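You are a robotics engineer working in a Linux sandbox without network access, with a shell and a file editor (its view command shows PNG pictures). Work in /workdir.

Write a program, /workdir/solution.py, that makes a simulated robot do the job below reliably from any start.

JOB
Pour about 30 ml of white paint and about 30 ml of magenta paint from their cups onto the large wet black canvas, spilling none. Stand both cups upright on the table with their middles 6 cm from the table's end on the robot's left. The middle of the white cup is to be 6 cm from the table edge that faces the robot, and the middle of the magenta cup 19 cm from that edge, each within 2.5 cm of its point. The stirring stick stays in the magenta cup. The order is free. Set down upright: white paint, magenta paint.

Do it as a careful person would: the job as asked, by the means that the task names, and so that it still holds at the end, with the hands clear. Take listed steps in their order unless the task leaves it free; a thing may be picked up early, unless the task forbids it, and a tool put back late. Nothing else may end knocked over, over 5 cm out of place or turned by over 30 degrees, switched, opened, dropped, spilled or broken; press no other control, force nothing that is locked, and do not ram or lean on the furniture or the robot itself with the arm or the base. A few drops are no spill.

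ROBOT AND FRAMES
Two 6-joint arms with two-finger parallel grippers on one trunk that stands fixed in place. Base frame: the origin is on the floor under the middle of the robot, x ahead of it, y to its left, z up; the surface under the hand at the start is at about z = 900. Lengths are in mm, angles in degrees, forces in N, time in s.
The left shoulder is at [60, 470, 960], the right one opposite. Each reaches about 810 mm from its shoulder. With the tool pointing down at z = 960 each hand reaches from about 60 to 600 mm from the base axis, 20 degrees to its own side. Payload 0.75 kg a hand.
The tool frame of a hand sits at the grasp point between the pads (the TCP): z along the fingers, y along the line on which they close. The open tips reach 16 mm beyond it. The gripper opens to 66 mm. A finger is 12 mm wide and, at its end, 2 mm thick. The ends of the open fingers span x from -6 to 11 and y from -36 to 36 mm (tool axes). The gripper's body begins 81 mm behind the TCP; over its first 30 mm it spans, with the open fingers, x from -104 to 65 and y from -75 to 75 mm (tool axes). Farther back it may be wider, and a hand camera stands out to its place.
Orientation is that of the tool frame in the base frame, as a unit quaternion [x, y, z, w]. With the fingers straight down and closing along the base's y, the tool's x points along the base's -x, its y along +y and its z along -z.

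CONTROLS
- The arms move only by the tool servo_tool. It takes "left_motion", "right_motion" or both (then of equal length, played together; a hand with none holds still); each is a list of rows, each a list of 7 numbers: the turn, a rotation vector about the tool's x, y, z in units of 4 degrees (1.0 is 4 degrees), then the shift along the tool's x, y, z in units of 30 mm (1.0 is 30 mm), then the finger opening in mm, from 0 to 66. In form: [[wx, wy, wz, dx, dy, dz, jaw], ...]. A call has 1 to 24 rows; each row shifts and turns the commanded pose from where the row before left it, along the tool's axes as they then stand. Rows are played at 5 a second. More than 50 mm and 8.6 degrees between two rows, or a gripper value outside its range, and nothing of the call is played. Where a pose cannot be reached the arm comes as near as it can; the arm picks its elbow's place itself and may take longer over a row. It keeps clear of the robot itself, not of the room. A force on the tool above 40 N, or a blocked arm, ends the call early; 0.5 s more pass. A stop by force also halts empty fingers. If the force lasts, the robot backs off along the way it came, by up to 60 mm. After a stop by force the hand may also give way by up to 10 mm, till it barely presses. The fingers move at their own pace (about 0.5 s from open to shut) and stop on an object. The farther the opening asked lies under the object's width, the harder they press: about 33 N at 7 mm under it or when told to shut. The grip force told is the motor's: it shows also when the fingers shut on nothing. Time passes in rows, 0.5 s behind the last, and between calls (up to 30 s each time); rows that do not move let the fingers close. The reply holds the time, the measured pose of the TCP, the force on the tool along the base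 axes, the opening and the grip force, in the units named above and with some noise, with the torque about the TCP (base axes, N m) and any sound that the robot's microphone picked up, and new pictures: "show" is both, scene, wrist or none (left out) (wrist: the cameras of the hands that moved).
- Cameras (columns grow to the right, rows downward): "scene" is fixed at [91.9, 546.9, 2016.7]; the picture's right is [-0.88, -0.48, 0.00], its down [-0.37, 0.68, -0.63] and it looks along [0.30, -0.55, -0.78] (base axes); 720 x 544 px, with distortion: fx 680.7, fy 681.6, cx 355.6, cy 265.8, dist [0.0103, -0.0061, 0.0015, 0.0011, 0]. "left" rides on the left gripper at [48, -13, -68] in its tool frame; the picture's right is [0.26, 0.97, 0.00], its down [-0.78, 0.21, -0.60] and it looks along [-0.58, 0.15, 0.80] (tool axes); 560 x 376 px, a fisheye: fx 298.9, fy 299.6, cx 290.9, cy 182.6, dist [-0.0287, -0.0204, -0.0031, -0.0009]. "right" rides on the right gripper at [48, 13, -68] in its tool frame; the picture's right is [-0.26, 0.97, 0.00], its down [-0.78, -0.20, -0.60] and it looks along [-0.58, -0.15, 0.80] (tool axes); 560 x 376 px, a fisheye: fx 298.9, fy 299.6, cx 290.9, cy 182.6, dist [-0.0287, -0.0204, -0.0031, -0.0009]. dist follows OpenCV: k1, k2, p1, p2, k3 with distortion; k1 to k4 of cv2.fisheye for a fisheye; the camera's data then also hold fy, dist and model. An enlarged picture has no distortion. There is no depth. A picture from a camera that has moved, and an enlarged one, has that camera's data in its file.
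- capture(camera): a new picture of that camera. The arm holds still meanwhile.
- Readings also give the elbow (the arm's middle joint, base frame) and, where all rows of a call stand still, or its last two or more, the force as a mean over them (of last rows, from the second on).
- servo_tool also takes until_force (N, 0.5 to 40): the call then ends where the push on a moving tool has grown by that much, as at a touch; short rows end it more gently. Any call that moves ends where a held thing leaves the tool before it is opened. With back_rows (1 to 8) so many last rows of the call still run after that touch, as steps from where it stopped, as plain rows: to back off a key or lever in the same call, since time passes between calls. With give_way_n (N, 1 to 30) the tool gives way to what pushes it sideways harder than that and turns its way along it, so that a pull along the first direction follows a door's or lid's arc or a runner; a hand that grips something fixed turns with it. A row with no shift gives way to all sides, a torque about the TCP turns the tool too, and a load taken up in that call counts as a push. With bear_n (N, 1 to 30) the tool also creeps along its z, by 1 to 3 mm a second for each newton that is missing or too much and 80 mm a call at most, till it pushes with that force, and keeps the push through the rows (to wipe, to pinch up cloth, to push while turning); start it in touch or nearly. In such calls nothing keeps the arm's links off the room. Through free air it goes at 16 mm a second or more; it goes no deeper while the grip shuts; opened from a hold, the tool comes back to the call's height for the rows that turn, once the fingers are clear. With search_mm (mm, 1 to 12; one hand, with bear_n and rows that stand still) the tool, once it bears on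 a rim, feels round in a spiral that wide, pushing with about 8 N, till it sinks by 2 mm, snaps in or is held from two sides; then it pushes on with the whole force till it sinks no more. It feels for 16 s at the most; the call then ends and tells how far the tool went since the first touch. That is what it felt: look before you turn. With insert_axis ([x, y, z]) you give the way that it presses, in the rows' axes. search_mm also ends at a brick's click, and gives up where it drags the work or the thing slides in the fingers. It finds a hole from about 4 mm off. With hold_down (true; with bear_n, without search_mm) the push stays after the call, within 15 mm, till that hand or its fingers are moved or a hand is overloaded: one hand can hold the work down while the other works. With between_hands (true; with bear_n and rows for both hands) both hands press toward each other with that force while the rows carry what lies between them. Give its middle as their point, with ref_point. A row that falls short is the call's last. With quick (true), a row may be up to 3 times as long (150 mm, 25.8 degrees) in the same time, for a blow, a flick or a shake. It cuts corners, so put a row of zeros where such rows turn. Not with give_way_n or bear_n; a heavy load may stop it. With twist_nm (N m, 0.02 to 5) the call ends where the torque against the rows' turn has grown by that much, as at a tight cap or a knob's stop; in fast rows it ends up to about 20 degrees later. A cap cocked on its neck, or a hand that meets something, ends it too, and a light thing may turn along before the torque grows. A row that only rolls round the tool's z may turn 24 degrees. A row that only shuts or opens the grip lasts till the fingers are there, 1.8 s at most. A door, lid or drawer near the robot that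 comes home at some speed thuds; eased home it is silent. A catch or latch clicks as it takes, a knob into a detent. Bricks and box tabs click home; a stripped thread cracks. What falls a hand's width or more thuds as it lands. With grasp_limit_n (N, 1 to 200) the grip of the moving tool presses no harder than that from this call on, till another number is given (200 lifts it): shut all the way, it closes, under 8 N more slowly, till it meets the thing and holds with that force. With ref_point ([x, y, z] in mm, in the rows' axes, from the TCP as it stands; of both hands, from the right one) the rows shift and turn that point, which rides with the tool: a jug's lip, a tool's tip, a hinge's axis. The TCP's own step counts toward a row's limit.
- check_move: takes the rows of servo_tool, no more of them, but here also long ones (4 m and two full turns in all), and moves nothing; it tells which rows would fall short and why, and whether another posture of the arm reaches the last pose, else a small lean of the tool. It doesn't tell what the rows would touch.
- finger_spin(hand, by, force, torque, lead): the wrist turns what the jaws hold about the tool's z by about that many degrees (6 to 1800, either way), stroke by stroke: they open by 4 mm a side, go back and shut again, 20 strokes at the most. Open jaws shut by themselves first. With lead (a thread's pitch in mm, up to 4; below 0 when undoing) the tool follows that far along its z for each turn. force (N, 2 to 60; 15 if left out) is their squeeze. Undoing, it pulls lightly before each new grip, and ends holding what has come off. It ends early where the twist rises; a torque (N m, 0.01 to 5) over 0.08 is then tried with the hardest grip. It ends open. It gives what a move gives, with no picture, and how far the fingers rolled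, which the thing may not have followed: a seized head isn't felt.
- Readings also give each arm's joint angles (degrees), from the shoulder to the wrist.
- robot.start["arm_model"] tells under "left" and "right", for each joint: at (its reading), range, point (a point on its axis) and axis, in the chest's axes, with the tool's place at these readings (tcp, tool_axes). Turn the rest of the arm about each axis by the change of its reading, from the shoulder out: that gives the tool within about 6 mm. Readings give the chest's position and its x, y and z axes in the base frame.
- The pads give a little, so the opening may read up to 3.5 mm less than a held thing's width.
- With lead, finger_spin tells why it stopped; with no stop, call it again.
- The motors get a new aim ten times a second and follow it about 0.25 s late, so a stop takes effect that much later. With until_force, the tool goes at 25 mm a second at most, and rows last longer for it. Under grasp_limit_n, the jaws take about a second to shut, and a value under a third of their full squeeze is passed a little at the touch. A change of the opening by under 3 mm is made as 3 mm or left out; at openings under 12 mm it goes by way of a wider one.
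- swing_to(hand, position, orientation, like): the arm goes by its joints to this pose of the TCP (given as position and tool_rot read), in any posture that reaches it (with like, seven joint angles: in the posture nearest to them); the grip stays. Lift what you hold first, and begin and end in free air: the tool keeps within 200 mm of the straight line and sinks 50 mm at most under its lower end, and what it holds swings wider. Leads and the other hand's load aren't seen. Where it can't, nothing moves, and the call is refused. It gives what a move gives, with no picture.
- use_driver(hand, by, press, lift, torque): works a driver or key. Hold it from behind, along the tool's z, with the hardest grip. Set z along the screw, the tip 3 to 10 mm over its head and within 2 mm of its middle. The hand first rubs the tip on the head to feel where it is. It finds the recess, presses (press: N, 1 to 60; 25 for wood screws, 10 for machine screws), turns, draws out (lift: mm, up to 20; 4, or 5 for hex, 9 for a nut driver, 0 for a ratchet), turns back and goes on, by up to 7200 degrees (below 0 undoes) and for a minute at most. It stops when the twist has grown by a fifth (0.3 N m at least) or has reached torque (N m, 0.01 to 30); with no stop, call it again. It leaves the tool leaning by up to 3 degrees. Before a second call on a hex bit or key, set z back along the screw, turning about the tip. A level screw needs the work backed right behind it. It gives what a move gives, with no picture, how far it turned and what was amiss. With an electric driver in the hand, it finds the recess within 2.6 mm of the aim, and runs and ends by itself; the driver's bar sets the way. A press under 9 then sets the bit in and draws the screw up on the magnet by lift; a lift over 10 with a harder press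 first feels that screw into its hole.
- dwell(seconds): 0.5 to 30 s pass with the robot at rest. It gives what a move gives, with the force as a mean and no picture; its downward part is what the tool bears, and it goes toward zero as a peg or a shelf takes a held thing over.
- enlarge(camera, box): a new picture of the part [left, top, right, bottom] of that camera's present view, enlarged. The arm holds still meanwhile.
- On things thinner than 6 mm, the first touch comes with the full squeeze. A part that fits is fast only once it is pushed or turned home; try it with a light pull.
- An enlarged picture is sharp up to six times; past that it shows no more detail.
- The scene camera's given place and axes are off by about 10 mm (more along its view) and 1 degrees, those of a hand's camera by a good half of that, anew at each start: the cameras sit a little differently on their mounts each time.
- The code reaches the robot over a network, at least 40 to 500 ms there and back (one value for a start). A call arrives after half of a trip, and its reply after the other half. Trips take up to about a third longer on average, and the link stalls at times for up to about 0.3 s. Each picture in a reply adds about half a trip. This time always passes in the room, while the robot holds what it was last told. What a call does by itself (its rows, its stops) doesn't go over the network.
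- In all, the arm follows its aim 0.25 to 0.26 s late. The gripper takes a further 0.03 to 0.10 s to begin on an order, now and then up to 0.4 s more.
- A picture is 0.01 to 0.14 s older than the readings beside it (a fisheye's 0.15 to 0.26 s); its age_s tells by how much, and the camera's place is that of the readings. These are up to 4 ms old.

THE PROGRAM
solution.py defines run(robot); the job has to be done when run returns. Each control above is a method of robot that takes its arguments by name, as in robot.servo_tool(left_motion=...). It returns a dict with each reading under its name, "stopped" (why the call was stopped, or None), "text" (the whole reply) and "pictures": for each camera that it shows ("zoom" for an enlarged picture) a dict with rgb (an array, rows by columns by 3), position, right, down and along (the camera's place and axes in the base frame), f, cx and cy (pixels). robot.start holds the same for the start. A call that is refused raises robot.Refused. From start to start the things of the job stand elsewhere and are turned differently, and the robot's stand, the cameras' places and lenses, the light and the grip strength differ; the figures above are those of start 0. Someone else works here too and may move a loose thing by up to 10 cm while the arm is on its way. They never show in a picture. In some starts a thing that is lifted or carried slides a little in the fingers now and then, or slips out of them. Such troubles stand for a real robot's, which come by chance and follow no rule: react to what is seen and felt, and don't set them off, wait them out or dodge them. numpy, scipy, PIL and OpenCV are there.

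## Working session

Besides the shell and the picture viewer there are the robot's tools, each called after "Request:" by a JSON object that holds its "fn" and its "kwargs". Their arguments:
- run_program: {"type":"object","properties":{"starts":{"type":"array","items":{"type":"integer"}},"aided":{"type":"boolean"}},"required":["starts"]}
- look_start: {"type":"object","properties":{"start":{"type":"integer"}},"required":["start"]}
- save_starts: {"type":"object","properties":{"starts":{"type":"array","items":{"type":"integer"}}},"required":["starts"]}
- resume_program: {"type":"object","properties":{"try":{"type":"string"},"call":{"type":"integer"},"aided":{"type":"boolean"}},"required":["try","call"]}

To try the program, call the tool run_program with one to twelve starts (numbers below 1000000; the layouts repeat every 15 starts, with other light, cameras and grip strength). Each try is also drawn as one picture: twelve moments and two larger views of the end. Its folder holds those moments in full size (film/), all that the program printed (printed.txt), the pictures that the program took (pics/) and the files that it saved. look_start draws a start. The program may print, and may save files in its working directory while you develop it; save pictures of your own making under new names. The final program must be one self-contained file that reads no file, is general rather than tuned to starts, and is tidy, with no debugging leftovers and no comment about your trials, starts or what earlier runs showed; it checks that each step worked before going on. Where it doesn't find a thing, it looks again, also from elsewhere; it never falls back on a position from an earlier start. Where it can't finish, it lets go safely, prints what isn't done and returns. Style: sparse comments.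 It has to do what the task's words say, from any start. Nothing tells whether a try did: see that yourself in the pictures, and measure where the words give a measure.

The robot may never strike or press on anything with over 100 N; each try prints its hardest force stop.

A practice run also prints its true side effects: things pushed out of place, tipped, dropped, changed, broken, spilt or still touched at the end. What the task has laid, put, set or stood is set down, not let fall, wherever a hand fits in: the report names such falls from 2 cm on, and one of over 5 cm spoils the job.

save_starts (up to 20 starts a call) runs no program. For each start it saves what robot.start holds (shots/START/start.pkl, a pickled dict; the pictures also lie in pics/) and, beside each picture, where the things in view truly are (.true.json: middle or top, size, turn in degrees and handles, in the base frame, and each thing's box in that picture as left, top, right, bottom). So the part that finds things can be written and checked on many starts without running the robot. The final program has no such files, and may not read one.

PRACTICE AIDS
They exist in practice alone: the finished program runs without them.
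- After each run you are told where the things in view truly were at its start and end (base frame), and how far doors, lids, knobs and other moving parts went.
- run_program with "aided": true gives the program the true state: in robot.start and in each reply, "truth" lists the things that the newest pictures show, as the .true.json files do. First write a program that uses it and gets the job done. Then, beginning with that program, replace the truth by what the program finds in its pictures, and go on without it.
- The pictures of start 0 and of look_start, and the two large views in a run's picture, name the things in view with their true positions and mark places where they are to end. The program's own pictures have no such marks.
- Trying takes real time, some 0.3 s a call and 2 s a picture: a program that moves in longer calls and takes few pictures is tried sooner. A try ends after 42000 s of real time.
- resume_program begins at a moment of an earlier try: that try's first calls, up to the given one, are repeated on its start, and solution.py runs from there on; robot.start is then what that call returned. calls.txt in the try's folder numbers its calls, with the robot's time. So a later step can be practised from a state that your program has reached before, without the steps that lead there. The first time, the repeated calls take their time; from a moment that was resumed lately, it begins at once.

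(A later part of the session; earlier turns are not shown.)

```bash
cd /workdir/dev; cat src/a_core.py src/b_scene.py
```

```text
"""Pours 30 ml of white and of magenta paint on the canvas and stands the cups at the table's left end.

The left hand carries the cups; the right hand's camera watches the paint land. Lengths are in mm.
"""
import copy
import itertools
from collections import namedtuple

import cv2
import numpy as np
from scipy.optimize import brentq, least_squares
from scipy.spatial.transform import Rotation

UP = np.array([0.0, 0.0, 1.0])
TABLE_Z, TABLE_THICK = 900.0, 37.0
CANVAS_SIZE, CANVAS_Z, CANVAS_THICK = np.array([610.0, 466.0]), 950.0, 20.0

# Radii of the foot, the wall's top and the rim; height; top of what stands in it.
Shape = namedtuple("Shape", "foot top rim height tall")
SHAPES = {"white": Shape(21.7, 32.5, 33.7, 96.0, 96.0),
          "magenta": Shape(23.7, 35.4, 36.7, 94.0, 145.0),
          "other": Shape(23.0, 34.0, 35.0, 96.0, 145.0)}
# The same cups as their edges show in a whole fisheye picture.
LOOKS = {"white": Shape(21.2, 33.8, 35.2, 97.9, 0),
         "magenta": Shape(21.9, 36.8, 36.6, 98.1, 0),
         "other": Shape(21.6, 35.5, 36.0, 98.0, 0)}
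# From the table's near left corner.
GOALS = {"white": np.array([60.0, -60.0, 0.0]), "magenta": np.array([190.0, -60.0, 0.0])}
AMOUNT_ML = 30.0


class Trouble(Exception):
    pass


# ---------------------------------------------------------------- geometry

def turn(axis, degrees=1.0):
    return Rotation.from_rotvec(np.radians(degrees) * np.asarray(axis, float)).as_matrix()


def turn_vector(rotation):
    return np.degrees(Rotation.from_matrix(rotation).as_rotvec())


def level_way(degrees):
    a = np.radians(degrees)
    return np.stack([np.cos(a), np.sin(a), np.zeros_like(a)], axis=-1)


def bearing(vector):
    return np.degrees(np.arctan2(vector[..., 1], vector[..., 0]))


def at_height(xy, z):
    return np.array([xy[0], xy[1], z], float)


def apart(a, b):
    return np.linalg.norm((np.asarray(a) - b)[..., :2], axis=-1)


def lattice(*ranges):
    return np.stack(np.meshgrid(*ranges, indexing="ij"), axis=-1).reshape(-1, len(ranges)).astype(float)


def spread(half, step):
    return np.arange(-half, half + step / 2, step)


# An outline is a pair of arrays: points and their tangents.

def segment(a, b, n):
    a, b = np.asarray(a, float)[..., None, :], np.asarray(b, float)[..., None, :]
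    points = a + (b - a) * np.linspace(0, 1, n)[:, None]
    return points, np.broadcast_to((b - a) / np.linalg.norm(b - a, axis=-1, keepdims=True), points.shape)


def arc(centre, radius, degrees):
    out = level_way(degrees)
    points = centre[..., None, :] + radius * out
    return points, np.broadcast_to(np.cross(UP, out), points.shape)


def joined(*outlines):
    return tuple(np.concatenate(part, axis=-2) for part in zip(*outlines))


def placed(outline, rotation, position):
    return outline[0] @ rotation.T + np.asarray(position)[..., None, :], outline[1] @ rotation.T


# ---------------------------------------------------------------- pictures

class View:
    """A picture with its camera and its edges."""

    def __init__(self, picture):
        self.eye = np.array(picture["position"], float)
        self.axes = Rotation.from_matrix([picture["right"], picture["down"], picture["along"]]).as_matrix()
        self.focal = np.array([picture["f"], picture.get("fy") or picture["f"]])
        self.centre = np.array([picture["cx"], picture["cy"]])
        self.fisheye = picture.get("model") == "fisheye"
        self.dist = np.zeros(5) if picture.get("dist") is None else np.array(picture["dist"], float)
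        self.rgb = cv2.GaussianBlur(np.asarray(picture["rgb"], np.float32), (0, 0), 1.0)
        self.colour = self.rgb / max(float(np.percentile(self.rgb.mean(axis=2), 95)), 1.0)
        log = np.log(self.colour + 0.15)
        self.gx, self.gy = cv2.Scharr(log, -1, 1, 0) / 32, cv2.Scharr(log, -1, 0, 1) / 32
        self.usable = np.zeros(self.rgb.shape[:2], np.float32)
        self.usable[3:-3, 3:-3] = 1

    def moved(self, rotation=np.eye(3), about=0.0, shift=0.0):
        other = copy.copy(self)
        other.eye = about + rotation @ (self.eye - about) + shift
        other.axes = self.axes @ rotation.T
        return other

    def blurred(self, pixels):
        other = copy.copy(self)
        other.gx, other.gy = (cv2.GaussianBlur(g, (0, 0), pixels) * pixels for g in (self.gx, self.gy))
        return other

    def project(self, points):
        c = (np.asarray(points, float) - self.eye) @ self.axes.T
        d = self.dist
        if self.fisheye:
            r = np.hypot(c[..., 0], c[..., 1]) + 1e-9
            t = np.minimum(np.arctan2(r, c[..., 2]), 1.3)
            t2 = t * t
            xy = c[..., :2] * (t * (1 + t2 * (d[0] + t2 * (d[1] + t2 * (d[2] + t2 * d[3])))) / r)[..., None]
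        else:
            x, y = (np.clip(c[..., i] / np.maximum(c[..., 2], 1), -1.5, 1.5) for i in (0, 1))
            r2 = x * x + y * y
            k = 1 + r2 * (d[0] + r2 * (d[1] + r2 * d[4]))
            xy = np.stack([x * k + 2 * d[2] * x * y + d[3] * (r2 + 2 * x * x),
                           y * k + 2 * d[3] * x * y + d[2] * (r2 + 2 * y * y)], axis=-1)
        return xy * self.focal + self.centre

    def trace(self, outline):
        """Pixels of an outline, and unit normals that point to its left."""
        uv = self.project(outline[0])
        t = self.project(outline[0] + 0.2 * outline[1]) - uv
        t /= np.linalg.norm(t, axis=-1, keepdims=True) + 1e-12
        return uv, np.stack([t[..., 1], -t[..., 0]], axis=-1)

    @staticmethod
    def sample(image, uv):
        n = uv.size // 2
        maps = np.zeros((-(-n // 1024) * 1024, 2), np.float32)
        maps[:n] = uv.reshape(-1, 2)
        got = cv2.remap(image, maps.reshape(-1, 1024, 2), None, cv2.INTER_LINEAR)
        return got.reshape(len(maps), -1)[:n].reshape(uv.shape[:-1] + image.shape[2:])

    def from_above(self, image, middle, half, step):
        """The level plane through a point as a map indexed by x and y, and the places of its cells."""
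        cells = spread(half, step)
        places = (middle + lattice(cells, cells, [0])).reshape(len(cells), len(cells), 3)
        return self.sample(image, self.project(places)), places

    def edge(self, uv, normal, sign):
        """Strength of an edge across the normal; with a sign, only of one that brightens that way."""
        gx, gy = self.sample(self.gx, uv), self.sample(self.gy, uv)
        nx, ny = normal[..., :1], normal[..., 1:]
        across, along = gx * nx + gy * ny, gx * ny - gy * nx
        strength = sign * across.mean(axis=-1) if sign else np.sqrt((across ** 2).mean(axis=-1))
        return np.maximum(strength - np.sqrt((along ** 2).mean(axis=-1)), 0) * self.sample(self.usable, uv)

    def match(self, outline, sign=0, faint=0.03, least_seen=0.7):
        """How much of an outline lies on edges, from 0 to 1."""
        uv, normal = self.trace(outline)
        strength = self.edge(uv, normal, sign)
        seen = self.sample(self.usable, uv).mean(axis=-1)
        return (strength / (strength + faint)).mean(axis=-1) / np.maximum(seen, least_seen)

    def snap(self, outline, reach, sign):
        """The nearest strong edge to each point of an outline: pixel, normal and weight."""
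        uv, normal = self.trace(outline)
        steps = spread(reach, 0.25)
        e = self.edge(uv[:, None] + steps[:, None] * normal[:, None], normal[:, None], sign)
        peak = np.zeros_like(e)
        peak[:, 1:-1] = np.where((e[:, 1:-1] >= e[:, :-2]) & (e[:, 1:-1] > e[:, 2:]), e[:, 1:-1], 0)
        peak /= peak + 0.02
        k = np.argmax(peak * np.exp(-0.7 * (steps / reach) ** 2), axis=1)
        return uv + steps[k, None] * normal, normal, peak[np.arange(len(k)), k]


def align(model, start, scatter, reaches, mean=0.0):
    """Fits parameters, known to about scatter, so that each (view, outline, sign) of model(p) lies on edges."""
    p = np.array(start, float)
    for reach in reaches:
        marks = [view.snap(outline, reach, sign) for view, outline, sign in model(p)]
        soft = max(1.0, reach / 3)

        def misses(q):
            return np.concatenate([((view.project(outline[0]) - uv) * normal).sum(axis=1)
                                   for (view, outline, _), (uv, normal, _) in zip(model(q), marks)])

        for _ in range(2):
            weights = np.concatenate([m[2] for m in marks]) / np.sqrt(soft ** 2 + misses(p) ** 2) / 2
            p = least_squares(lambda q: np.r_[misses(q) * weights, (q - mean) / scatter],
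                              p, method="lm", max_nfev=4 * (len(p) + 1)).x
    return p


# ---------------------------------------------------------------- table and canvas

Scene = namedtuple("Scene", "corner canvas view")


def table_edges(eye, corner, length=450.0):
    """The table's left end and its near edge, each with the underside's edge if that shows."""
    sides = [([length, 0, 0], [8, 0, 0], 40, eye[1] > corner[1]), ([0, -6, 0], [0, -125, 0], 24, eye[0] < corner[0])]
    edges = []
    for a, b, n, side_shows in sides:
        top = segment(a, b, n)
        edges.append(joined(top, placed(top, np.eye(3), -TABLE_THICK * UP)) if side_shows else top)
    return edges


def guess_corner(view):
    """Where the table's two edges meet in the scene picture, and their turn."""
    coarse = view.blurred(2.0)
    best = (-1.0, None)
    for x, y in lattice(np.arange(200, 451, 50), np.arange(75, 426, 50)):
        places = lattice(x + spread(24, 6), y + spread(24, 6), [TABLE_Z])
        for yaw in (-2, 0, 2):
            score = np.prod([coarse.match(placed(edge, turn(UP, yaw), places), 1, 0.15)
                             for edge in table_edges(view.eye, (x, y), 700)], axis=0)
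            if score.max() > best[0]:
                best = (score.max(), (places[score.argmax()], yaw))
    return best[1]


class Canvas:
    """The canvas's top. Its near end sags where its feet stand off the table."""

    def __init__(self, x, y, yaw, sag=0.0, lean=0.0):
        self.middle = np.array([x, y, CANVAS_Z - np.radians(sag) * CANVAS_SIZE[0] / 2])
        self.axes = turn([lean, -sag, 0]) @ turn(UP, yaw)
        # Where it already bears colour, from its middle.
        self.painted = np.zeros((0, 3))

    def margin(self, points):
        flat = (np.asarray(points)[..., :2] - self.middle[:2]) @ self.axes[:2, :2]
        return (CANVAS_SIZE / 2 - np.abs(flat)).min(axis=-1)

    def height(self, point):
        return self.middle[2] - (point - self.middle)[:2] @ self.axes[:2, 2]

    def silhouette(self, eye):
        corners = np.array([[1, 1], [-1, 1], [-1, -1], [1, -1], [1, 1]]) * CANVAS_SIZE / 2
        eye = (eye - self.middle) @ self.axes
        sides = []
        for a, b in zip(corners, corners[1:]):
            out = (a + b) / 2
            z = -CANVAS_THICK if eye[:2] @ out > out @ out else 0.0
            sides.append(segment(at_height(a + 0.04 * (b - a), z), at_height(b + 0.04 * (a - b), z), 40))
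        return placed(joined(*sides), self.axes, self.middle)


def guess_canvas(view, corner):
    """Where a dark rectangle of the canvas's size lies on the bright table."""
    step, band = 6.0, 40.0
    dark = (view.colour.mean(axis=2) < 0.3).astype(np.float32) - 0.5
    chart, places = view.from_above(dark * view.usable, at_height(corner + [350, -480, 0], CANVAS_Z - 10), 780, step)
    cells = spread(420, step)
    around = lattice(cells, cells)
    best = (-np.inf, None)
    for yaw in np.arange(-45, 135, 3):
        margin = Canvas(0, 0, yaw).margin(around).reshape(len(cells), -1)
        pattern = np.select([margin > band, margin > 0, margin > -band], [0.3, 1.0, -1.0]).astype(np.float32)
        score = cv2.matchTemplate(chart, pattern, cv2.TM_CCORR)
        i, j = np.array(np.unravel_index(score.argmax(), score.shape)) + len(cells) // 2
        if score.max() > best[0]:
            best = (score.max(), np.array([*places[i, j, :2], yaw]))
    return best[1]


def read_scene(picture, earlier=None):
    """The table's near left corner and the canvas, or None. An earlier reading fixes the table and the camera."""
    view = View(picture)
    scatter = np.array([1, 1, 1.5, 15, 15, 15, 50, 50, 10, 0.7, 0.7])
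    if earlier:
        corner, view.eye, view.axes = earlier.corner, earlier.view.eye, earlier.view.axes
        scatter[:6] /= 100
    else:
        corner, yaw = guess_corner(view)
        view = view.moved(turn(UP, -yaw), corner)
    edges = table_edges(view.eye, corner, 1100) + [segment([0, -750, 0], [0, -1350, 0], 30)]
    edges = [placed(edge, np.eye(3), corner) for edge in edges]

    def camera(p):
        return view.moved(turn(p[:3]), corner, p[3:6])

    def table(p):
        return [(camera(p), edge, 1) for edge in edges]

    def both(p):
        return table(p) + [(camera(p), Canvas(*p[6:]).silhouette(view.eye), -1)]

    square = align(table, np.zeros(6), scatter[:6], [6, 4, 2])
    coarse = camera(square).blurred(1.5)
    guess = guess_canvas(coarse, corner)
    shifts = lattice(spread(36, 3), spread(36, 3), [0])
    fits = []
    for sag in (0.0, 3.3):
        tries = [(turned, coarse.match(placed(Canvas(*guess + [0, 0, turned], sag).silhouette(view.eye),
                                              np.eye(3), shifts), -1, 0.1)) for turned in spread(4, 1)]
        turned, score = max(tries, key=lambda t: t[1].max())
        canvas = [*guess + shifts[score.argmax()] + [0, 0, turned], sag, 0]
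        fits.append(align(both, [*square, *canvas], scatter, [6, 4, 3, 2], np.r_[np.zeros(6), canvas]))
    scores = [[seen.match(outline, sign, 0.06) for seen, outline, sign in both(p)] for p in fits]
    best = np.argmax([score[-1] for score in scores])
    if scores[best][-1] < 0.3 or (not earlier and min(scores[best][:2]) < 0.25):
        return None
    view, canvas = camera(fits[best]), Canvas(*fits[best][6:])
    colours, places = view.from_above(view.colour, canvas.middle, 380, 8)
    canvas.painted = places[(np.ptp(colours, axis=2) > 0.35) & (canvas.margin(places) > 30)] - canvas.middle
    return Scene(corner, canvas, view)
```

```bash
cd /workdir/dev; cat src/c_hand.py src/d_cups.py src/e_plan.py
```

```text
# ---------------------------------------------------------------- hands

Pose = namedtuple("Pose", "position axes")
OPEN, WRIST = 66.0, 200.0
# How far the loaded hand may hang below its aim.
SAG = 42.0
# One open finger in tool axes: edges that its camera sees, and what it hides.
FINGER_EDGES = [((6.4, 33, 16), (-0.3, 33, 16), 8), ((-3, 33.3, 12.7), (-24.4, 38.9, -47.3), 25),
                ((7.9, 36.1, 14.4), (17.3, 55.2, -31.2), 25), ((9, 33.6, 10.4), (17.4, 38.2, -34.1), 14),
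                ((3.9, 36.1, -13.3), (9.1, 38.6, -38.9), 10)]
FINGER_SHADE = np.array([(-1.8, 33, 16), (7.9, 33, 16), (7.6, 35.4, 16), (18.4, 57.4, -36.4), (30, 62, -45),
                         (30, 70, -70), (-60, 60, -70), (-40, 39, -62), (-25.6, 39.2, -50.6)])


def facing(heading, pitch):
    """Tool axes for fingers that point that way and close level, the camera on top."""
    return turn(UP, heading) @ turn([0, 1, 0], pitch) @ np.array([[0, 0, 1], [0, -1, 0], [1, 0, 0]])


def wrist_of(pose):
    return pose.position - WRIST * pose.axes[:, 2]


def backed(pose, back, up=0.0):
    return Pose(pose.position - back * pose.axes[:, 2] + up * UP, pose.axes)


def tipped(pose, toward, degrees):
    return Pose(pose.position, turn(np.cross(UP, level_way(toward)), degrees) @ pose.axes)


def bent(pose, error):
    """A pose turned about its wrist and shifted: the way a hand truly lies off its readings."""
    axes = turn(error[:3]) @ pose.axes
    return Pose(wrist_of(pose) + error[3:6] + WRIST * axes[:, 2], axes)


class Hand:
    """An arm. Its moves take true poses; read and aim are in the motors' terms."""

    def __init__(self, robot, side):
        self.robot, self.side = robot, side
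        self.model = robot.start["arm_model"][side]
        self.chest = np.array(robot.start["chest position"], float)
        self.shoulder, elbow, wrist = self.chest + np.array(self.model["point"])[[1, 3, 5]]
        self.span = np.linalg.norm(elbow - self.shoulder) + np.linalg.norm(wrist - elbow) - 6
        self.error, self.doubt = np.zeros(6), np.array([3.5, 3.5, 3.5, 20, 20, 7])
        self.jaw, self.snaps = OPEN, []
        self.take(robot.start)
        self.aim = self.read

    def take(self, reply):
        self.read = Pose(np.array(reply[self.side + "_position"], float),
                         Rotation.from_quat(reply[self.side + "_tool_rot"]).as_matrix())
        self.width, self.joints = reply[self.side + "_width"], np.array(reply[self.side + "_joint angles"], float)

    @property
    def pose(self):
        return bent(self.read, self.error)

    def joints_for(self, pose, joints):
        """Joint angles near the given ones that reach a pose with room to spare, or None."""
        goal = bent(pose, -self.error)
        at, limits, points, axes = (np.array(self.model[k], float) for k in ("at", "range", "point", "axis"))
        spare = np.where(np.ptp(limits, axis=1) > 0, 6.0, 0.0)
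        for _ in range(25):
            turns = Rotation.from_rotvec(axes * np.radians(joints - at)[:, None]).as_matrix()
            rotation, shift, hinges = np.eye(3), self.chest, []
            for point, axis, step in zip(points, axes, turns):
                hinges.append((rotation @ point + shift, rotation @ axis))
                rotation, shift = rotation @ step, shift + rotation @ (point - step @ point)
            tcp, (pivots, ways) = rotation @ self.model["tcp"] + shift, np.array(hinges).transpose(1, 0, 2)
            twist = turn_vector(goal.axes @ np.array(self.model["tool_axes"]) @ rotation.T)
            miss = np.r_[goal.position - tcp, WRIST * np.radians(twist)]
            if np.linalg.norm(miss) < 1:
                return joints
            slope = np.c_[np.cross(ways, tcp - pivots), WRIST * ways]
            step = np.degrees(np.linalg.solve(slope @ slope.T + 100 * np.eye(len(joints)), slope @ miss))
            joints = np.clip(joints + step / max(1, np.abs(step).max() / 25), limits[:, 0] + spare, limits[:, 1] - spare)
        return None

    def overreach(self, pose):
        """How far a pose has to come in, at its height, for the elbow to stay bent."""
        wrist = wrist_of(pose)
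        return apart(wrist, self.shoulder) - np.sqrt(max(self.span ** 2 - (wrist - self.shoulder)[2] ** 2, 0))

    def reaches(self, poses):
        joints = self.joints
        for pose in poses:
            if self.overreach(bent(backed(pose, 0, SAG), -self.error)) > 0:
                return False
            joints = self.joints_for(pose, joints)
            if joints is None or abs(joints[5]) < 14:
                return False
        return True

    def steer(self, goal, mm=30.0, degrees=6.0, rest=0, **options):
        """Takes the aim straight to a goal, by so much a row, and rests there for some rows."""
        inward = level_way(bearing(self.shoulder - wrist_of(goal)))
        goal = Pose(goal.position + max(self.overreach(goal), 0) * inward, goal.axes)
        start, twist = self.aim, turn_vector(self.aim.axes.T @ goal.axes)
        way = goal.position - start.position
        n = int(max(1, np.ceil(np.linalg.norm(way) / mm), np.ceil(np.linalg.norm(twist) / degrees)))
        rows = [[*twist / n / 4, *way @ start.axes @ turn(twist, k / n) / n / 30, self.jaw] for k in range(n)]
        rows = np.array(rows + [[0] * 6 + [self.jaw]] * rest, float)
        for part in np.array_split(rows, -(-len(rows) // 24)):
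            reply = self.robot.servo_tool(**{self.side + "_motion": part.tolist()}, **options)
            self.take(reply)
            if reply["stopped"]:
                self.aim = self.read
                # Friction in a stretched arm reads as a large force.
                self.span -= 12 * (self.overreach(self.read) > -40)
                raise Trouble(f"the {self.side} hand was stopped: {reply['stopped']}")
        # Where the arm falls short of a row, the robot goes on from where it got to.
        lag = self.read.position - goal.position
        fell_short = (apart(lag, 0) > 35 or not -SAG - 30 < lag[2] < 25
                      or np.linalg.norm(turn_vector(self.read.axes @ goal.axes.T)) > 10)
        self.aim = self.read if fell_short else goal

    def move(self, pose, **how):
        self.steer(bent(pose, -self.error), **how)

    def nudge(self, pose, gain=1.0, **how):
        """Moves the aim by what separates the hand from a pose, which makes up for the joints' lag."""
        now = self.pose
        self.steer(Pose(self.aim.position + gain * (pose.position - now.position),
                        turn(turn_vector(pose.axes @ now.axes.T), gain) @ self.aim.axes), **how)

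    def settle(self, pose, within):
        for _ in range(4):
            if np.linalg.norm(self.pose.position - pose.position) < within:
                break
            self.nudge(pose, 0.8, mm=12, degrees=3, rest=1)

    def grip(self, jaw, **options):
        self.jaw = jaw
        self.steer(self.aim, rest=7, **options)

    def camera_mount(self, picture):
        """How the camera sits off its given place, in tool axes, as its pictures of the open fingers show."""
        self.snaps = self.snaps[-11:] + [picture["rgb"]]
        view = View(dict(picture, rgb=np.mean(self.snaps, axis=0)))
        view = view.moved(self.read.axes.T, self.read.position, -self.read.position)
        fingers = joined(*(segment(np.multiply(a, [1, side, 1]), np.multiply(b, [1, side, 1]), n)
                           for a, b, n in FINGER_EDGES for side in (1, -1)))
        shifts = lattice(spread(12, 1.5), spread(9, 1.5), spread(15, 1.5))
        shift = shifts[view.blurred(1.5).match(placed(fingers, np.eye(3), -shifts)).argmax()]
        return align(lambda p: [(view.moved(turn(p[:3]), view.eye, p[3:]), fingers, 0)],
                     [0, 0, 0, *shift], np.array([0.5, 0.5, 0.5, 5, 5, 5]), [8, 5, 3])

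    def picture(self):
        return self.robot.capture(camera=self.side)["pictures"][self.side]

    def look(self):
        picture = self.picture()
        return self.sight(picture, self.camera_mount(picture))

    def sight(self, picture, mount=np.zeros(6)):
        """What the open hand sees in a picture, as a function of its error."""
        view, (tcp, axes) = View(picture), self.read
        view = view.moved(turn(axes @ mount[:3]), view.eye, axes @ mount[3:])
        for side in (1, -1):
            shade = segment(FINGER_SHADE, np.roll(FINGER_SHADE, -1, axis=0), 8)[0].reshape(-1, 3) * [1, side, 1]
            pixels = view.project(tcp + shade @ axes.T).astype(np.int32)
            cv2.fillPoly(view.usable, [pixels], 0)
            cv2.polylines(view.usable, [pixels], True, 0, 9)
        wrist = wrist_of(self.read)
        return lambda error: view.moved(turn(error[:3]), wrist, error[3:6])


# ---------------------------------------------------------------- the table's end and the cups

def cup_outline(eye, feet, shape):
    """The sides, the near part of the foot and the rim of upright cups."""
    toward = bearing(eye - feet)[..., None]
    girth = shape.foot + (shape.top - shape.foot) * (eye - feet)[..., 2] / shape.height
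    half = np.degrees(np.arccos(np.clip(girth / apart(eye, feet), -0.99, 0.99)))[..., None]
    sides = [segment(*(feet + level_way((toward + side * half)[..., 0]) * wall_radius(shape, z) + z * UP
                       for z in (5, shape.height - 8)), 22) for side in (1, -1)]
    return joined(*sides, arc(feet, shape.foot - 0.7, toward + half * np.linspace(-0.85, 0.85, 18)),
                  arc(feet + (shape.height - 1) * UP, shape.rim, toward + np.arange(0, 360, 10)))


def wall_radius(shape, z):
    return shape.foot + (shape.top - shape.foot) * z / shape.height


def front_wall(eye, foot, shape, heights):
    front = bearing(eye - foot) + spread(50, 10)
    return np.concatenate([arc(foot + z * UP, wall_radius(shape, z), front)[0] for z in heights])


def table_tint(view, corner):
    """The colour of the table's end face, which is lit like the cups' walls."""
    uv = view.project(corner + lattice(np.arange(20, 400, 8), [0], [-12, -18, -24]))
    return np.median(view.sample(view.rgb, uv)[view.sample(view.usable, uv) > 0.5], axis=0) + 2


def paint_in(view, foot, tint):
    """What a cup holds, by the colour of its wall; None where it is hidden."""
    uv = view.project(front_wall(view.eye, foot, SHAPES["other"], range(6, 58, 4)))
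    seen = view.sample(view.usable, uv) > 0.5
    if seen.mean() < 0.25:
        return None
    red, green, blue = ((view.sample(view.rgb, uv)[seen] + 2) / tint).T
    if np.percentile(red * blue / green ** 2, 60) > 1.55:
        return "magenta"
    return "white" if np.percentile(red / blue, 75) < 1.1 else "other"


def find_table_end(sight, corner):
    """The error of a hand whose camera looks at the table's end, where neither is well known."""
    eye = sight(np.zeros(6)).eye
    edges = [placed(edge, np.eye(3), corner) for edge in table_edges(eye, corner)]

    def search(errors, shifts, edge, blur):
        scores = [sight(error).blurred(blur).match(placed(edge, np.eye(3), -shifts), 1, 0.1) for error in errors]
        i, j = np.unravel_index(np.argmax(scores), np.shape(scores))
        return errors[i] + [0, 0, 0, *shifts[j]]

    def fit(error, parts):
        return align(lambda e: [(sight(e), edge, 1) for edge in parts], error, np.array([4, 4, 4, 30, 30, 10]), [8, 5, 3])

    rolls = lattice([0], spread(10, 2), spread(5, 5), [0], [0], [0])
    error = fit(search(rolls, lattice([0], spread(110, 4), spread(30, 10)), edges[0], 2.0), edges[:1])
    error = fit(search([error], lattice(spread(130, 2), [0], [0]), edges[1], 3.0), edges)
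    return error if min(sight(error).match(edge, 1, 0.06) for edge in edges) > 0.35 else None


def peaks(places, score, least, gap):
    """The places that score best, no two nearer than the gap."""
    score = score.copy()
    while score.max() > least:
        place = places[score.argmax()]
        score[np.linalg.norm(places - place, axis=1) < gap] = 0
        yield place


def spot_cups(view, corner, tint):
    """The cups along the table's end, by what they hold."""
    feet = corner + lattice(np.arange(24, 560, 4), -np.arange(16, 240, 4), [0])
    coarse = view.blurred(1.5)
    score = np.max([coarse.match(cup_outline(view.eye, feet, LOOKS[name])) for name in GOALS], axis=0)
    found = {}
    for foot in peaks(feet, score, 0.3, 62):
        found.setdefault(paint_in(view, foot, tint), foot)
    found.pop(None, None)
    return found


def table_end(view, corner, cups):
    """The outlines of the cups and of the table's edges, each with its view and sign."""
    return ([(view, cup_outline(view.eye, foot, LOOKS[name]), 0) for name, foot in cups.items()]
            + [(view, placed(edge, np.eye(3), corner), 1) for edge in table_edges(view.eye, corner)])


def guess_errors(sight, error, corner, cups, name, tint):
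    """Hand errors that lay the named cup's outline on a cup of its colour, and the rest on edges."""
    view, middle = sight(error), cups[name] + 50 * UP
    shifts, coarse = lattice(spread(39, 3), spread(39, 3), spread(27, 3)), view.blurred(2.0)
    outline = cup_outline(view.eye, cups[name], LOOKS[name])
    score = coarse.match(placed(outline, np.eye(3), -shifts), 0, 0.06, 0.6)
    fitting = (shift for shift in peaks(shifts, score, 0.7 * score.max(), 14)
               if paint_in(view, cups[name] - shift, tint) == name)
    parts, guesses = table_end(view, corner, cups), []
    for shift in itertools.islice(fitting, 5):
        for orbit in lattice(*[spread(5, 2.5)] * 3):
            seen = coarse.moved(shift=shift).moved(turn(orbit), middle)
            rotation = error[:3] + orbit
            guesses.append((sum(seen.match(outline, sign, 0.06, 0.6) for _, outline, sign in parts), tuple(shift),
                            np.r_[rotation, seen.eye - sight(np.r_[rotation, 0, 0, 0]).eye]))
    best = {shift: guess for _, shift, guess in sorted(guesses, key=lambda g: -g[0])[::-1]}
    return list(best.values())[-3:]


def fit_cups(sight, guesses, error, doubt, corner, cups, play):
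    """Refines a hand's error and the cups' places together. Gives them, and how well each cup shows."""

    def feet(p):
        return {name: at_height(xy, TABLE_Z) for name, xy in zip(cups, p[6:].reshape(-1, 2))}

    def model(p):
        return table_end(sight(p[:6]), corner, feet(p))

    def quality(p):
        return [view.match(outline, sign, 0.03, 0.6) for view, outline, sign in model(p)]

    places = np.ravel([foot[:2] for foot in cups.values()])
    scatter = np.r_[doubt, np.full(len(places), play)]
    best = max((align(model, np.r_[guess, places], scatter, [10, 7, 5, 3, 3], np.r_[error, places]) for guess in guesses),
               key=lambda p: sum(quality(p)))
    return best[:6], feet(best), dict(zip([*cups, "table"], quality(best)))


# ---------------------------------------------------------------- room for the hand

# The open gripper as boxes in tool axes: fingers, rail, camera, bracket and wrist.
GRIPPER = np.concatenate([
    lattice(*(np.linspace(low, high, int((high - low) / 20) + 2) for low, high in box)) for box in (
        ((-6, 11), (-38, 38), (0, 16)), ((-15, 15), (-48, 48), (-22, -20)), ((-26, 20), (-60, 60), (-70, -45)),
        ((-20, 20), (-75, 75), (-98, -72)), ((41, 65), (-25, 0), (-93, -69)), ((-108, -20), (-22, 22), (-125, -96)),
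        ((-42, 42), (-42, 42), (-240, -110)))])
GRASP_HEIGHT, GRASP_DEPTH, CARRY_Z = 46.0, 4.0, 1180.0
# How far from the cup's axis its paint lands: the way it is tipped, and the way the fingers point.
FALL = {"white": (68.0, 0.0), "magenta": (55.0, -10.0)}
# Where the paint lands, where the cup is shown upright, where it is tipped, and which way.
Pouring = namedtuple("Pouring", "spot shown pose toward")


def holding(foot, heading, pitch, height=GRASP_HEIGHT):
    return Pose(foot + height * UP + GRASP_DEPTH * level_way(heading), facing(heading, pitch))


def overhead(pose):
    return Pose(at_height(pose.position, CARRY_Z), pose.axes)


class Bench:
    """What is known of the table, and where the left hand can work on it."""

    def __init__(self, hand, corner, canvas):
        self.hand, self.corner, self.canvas = hand, corner, canvas
        self.cups, self.puddles, self.tint = {}, [], None

    def goal(self, name):
        return self.corner + GOALS[name]

    def shoulder(self):
        return self.hand.shoulder + self.hand.error[3:]

    def others(self, name):
        return {other: foot for other, foot in self.cups.items() if other != name}

    def room(self, poses, name):
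        """The least gap between the gripper and all but the named cup."""
        points = np.concatenate([pose.position + GRIPPER @ pose.axes.T for pose in poses])
        x, y, z = (points - self.corner).T
        gaps = [(np.maximum(y, -x), z), (-self.canvas.margin(points), points[:, 2] - CANVAS_Z)]
        for other, foot in self.others(name).items():
            shape = SHAPES[other]
            gaps.append((apart(points, foot) - wall_radius(shape, z) - 1, z - shape.tall))
        return min(np.hypot(np.maximum(aside, 0), np.maximum(above, 0)).min() for aside, above in gaps)

    def entry(self, pose):
        """Where the line of the fingers leaves the table's end behind."""
        inside = self.corner[1] - pose.position[1]
        return backed(pose, max(140.0, (inside + 50) / -pose.axes[1, 2]))

    def way_in(self, name, foot, pitches=(15, 20, 27, 35, 42)):
        """The best heading and pitch to take or leave a cup at this place, or None."""
        ways = []
        for heading, pitch in lattice(np.arange(-115, -39, 5), pitches):
            pose = holding(foot, heading, pitch)
            room = self.room([backed(pose, back) for back in range(0, 181, 20)]
                             + [backed(pose, 0, up) for up in range(30, 151, 30)], name)
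            if room >= 7:
                ways.append((min(room, 20) - 0.15 * abs(heading + 72) - 0.8 * pitch, heading, pitch))
        for _, heading, pitch in sorted(ways, reverse=True):
            pose = holding(foot, heading, pitch)
            if self.hand.reaches([self.entry(pose), pose, backed(pose, 0, 170)]):
                return heading, pitch
        return None

    def place_for(self, name, pitch):
        """The free place nearest to a cup's goal, and the heading to leave it with."""
        feet = self.goal(name) + lattice(np.arange(-10, 241, 10), np.arange(-30, 21, 10), [0])
        for foot in feet[np.argsort(apart(feet, self.goal(name)))]:
            if self.canvas.margin(foot) < -40 and all(apart(foot, cup) > 80 for cup in self.others(name).values()):
                way = self.way_in(name, foot, [pitch])
                if way:
                    return foot, way[0]
        return None

    def way_to_pour(self, name, spot, pitch):
        """How to bring the tipped cup's lip over a spot, or None."""
        radial = bearing(spot - self.shoulder())
        for z, heading in lattice([1050, 1075, 1100], radial - np.array([20, 14, 8])):
            toward = heading - 70
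            pose = holding(at_height(spot - FALL[name] @ level_way([toward, heading]), z), heading, pitch, 0)
            for back, up in ((65, 1100), (65, 1135), (30, 1100)):
                shown = Pose(at_height(pose.position - back * level_way(radial), up), facing(radial - 24, pitch))
                path = [shown] + [tipped(pose, toward, degrees) for degrees in (35, 55, 76)]
                if self.room([backed(step, 0, -14) for step in path], name) > 18 and self.hand.reaches(path):
                    return Pouring(at_height(spot, self.canvas.height(spot)), shown, pose, toward)
        return None

    def pool_margin(self, spots):
        """The way to the canvas's edge, less what paint creeps if a corner that overhangs the table dips."""
        canvas = self.canvas
        corners = lattice([-1, 1], [-1, 1]) * CANVAS_SIZE / 2 @ canvas.axes[:, :2].T
        creeps = 28 * level_way(bearing(corners[(canvas.middle + corners)[:, 0] < self.corner[0] - 12]))
        return np.min([canvas.margin(spots + creep) for creep in [0, *creeps]], axis=0)

    def plan_pouring(self, name, pitch):
        """Where to pour: well inside the canvas, and leaving room for both puddles."""
        bearings, reach = lattice(np.arange(-100, 0, 0.75), self.hand.span + 145 - np.arange(0, 400, 5)).T
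        spots = at_height(self.shoulder(), CANVAS_Z) + reach[:, None] * level_way(bearings)
        margins = self.pool_margin(spots)
        worth = np.minimum(margins, 125) + 0.1 * margins - 0.1 * np.maximum(reach - 680, 0)
        near = (margins > 70) & (margins < 160)
        spots, worth = spots[near], worth[near]
        others, worth_of_others = (np.array(self.puddles[-1:]), np.inf) if self.puddles else (spots[::3], worth[::3] - 12)
        if name == "white":
            # It would not show on the older paint.
            bare = apart(spots[:, None], self.canvas.middle + self.canvas.painted).min(axis=1, initial=100)
            worth = worth - 0.5 * (100 - bare)
        merit = np.minimum(worth[:, None], worth_of_others) + 0.33 * np.minimum(apart(spots[:, None], others), 115)
        for spot in spots[np.argsort(-merit.max(axis=1, initial=0))]:
            plan = self.way_to_pour(name, spot, pitch)
            if plan:
                return plan
        raise Trouble("no part of the canvas is within reach")
```

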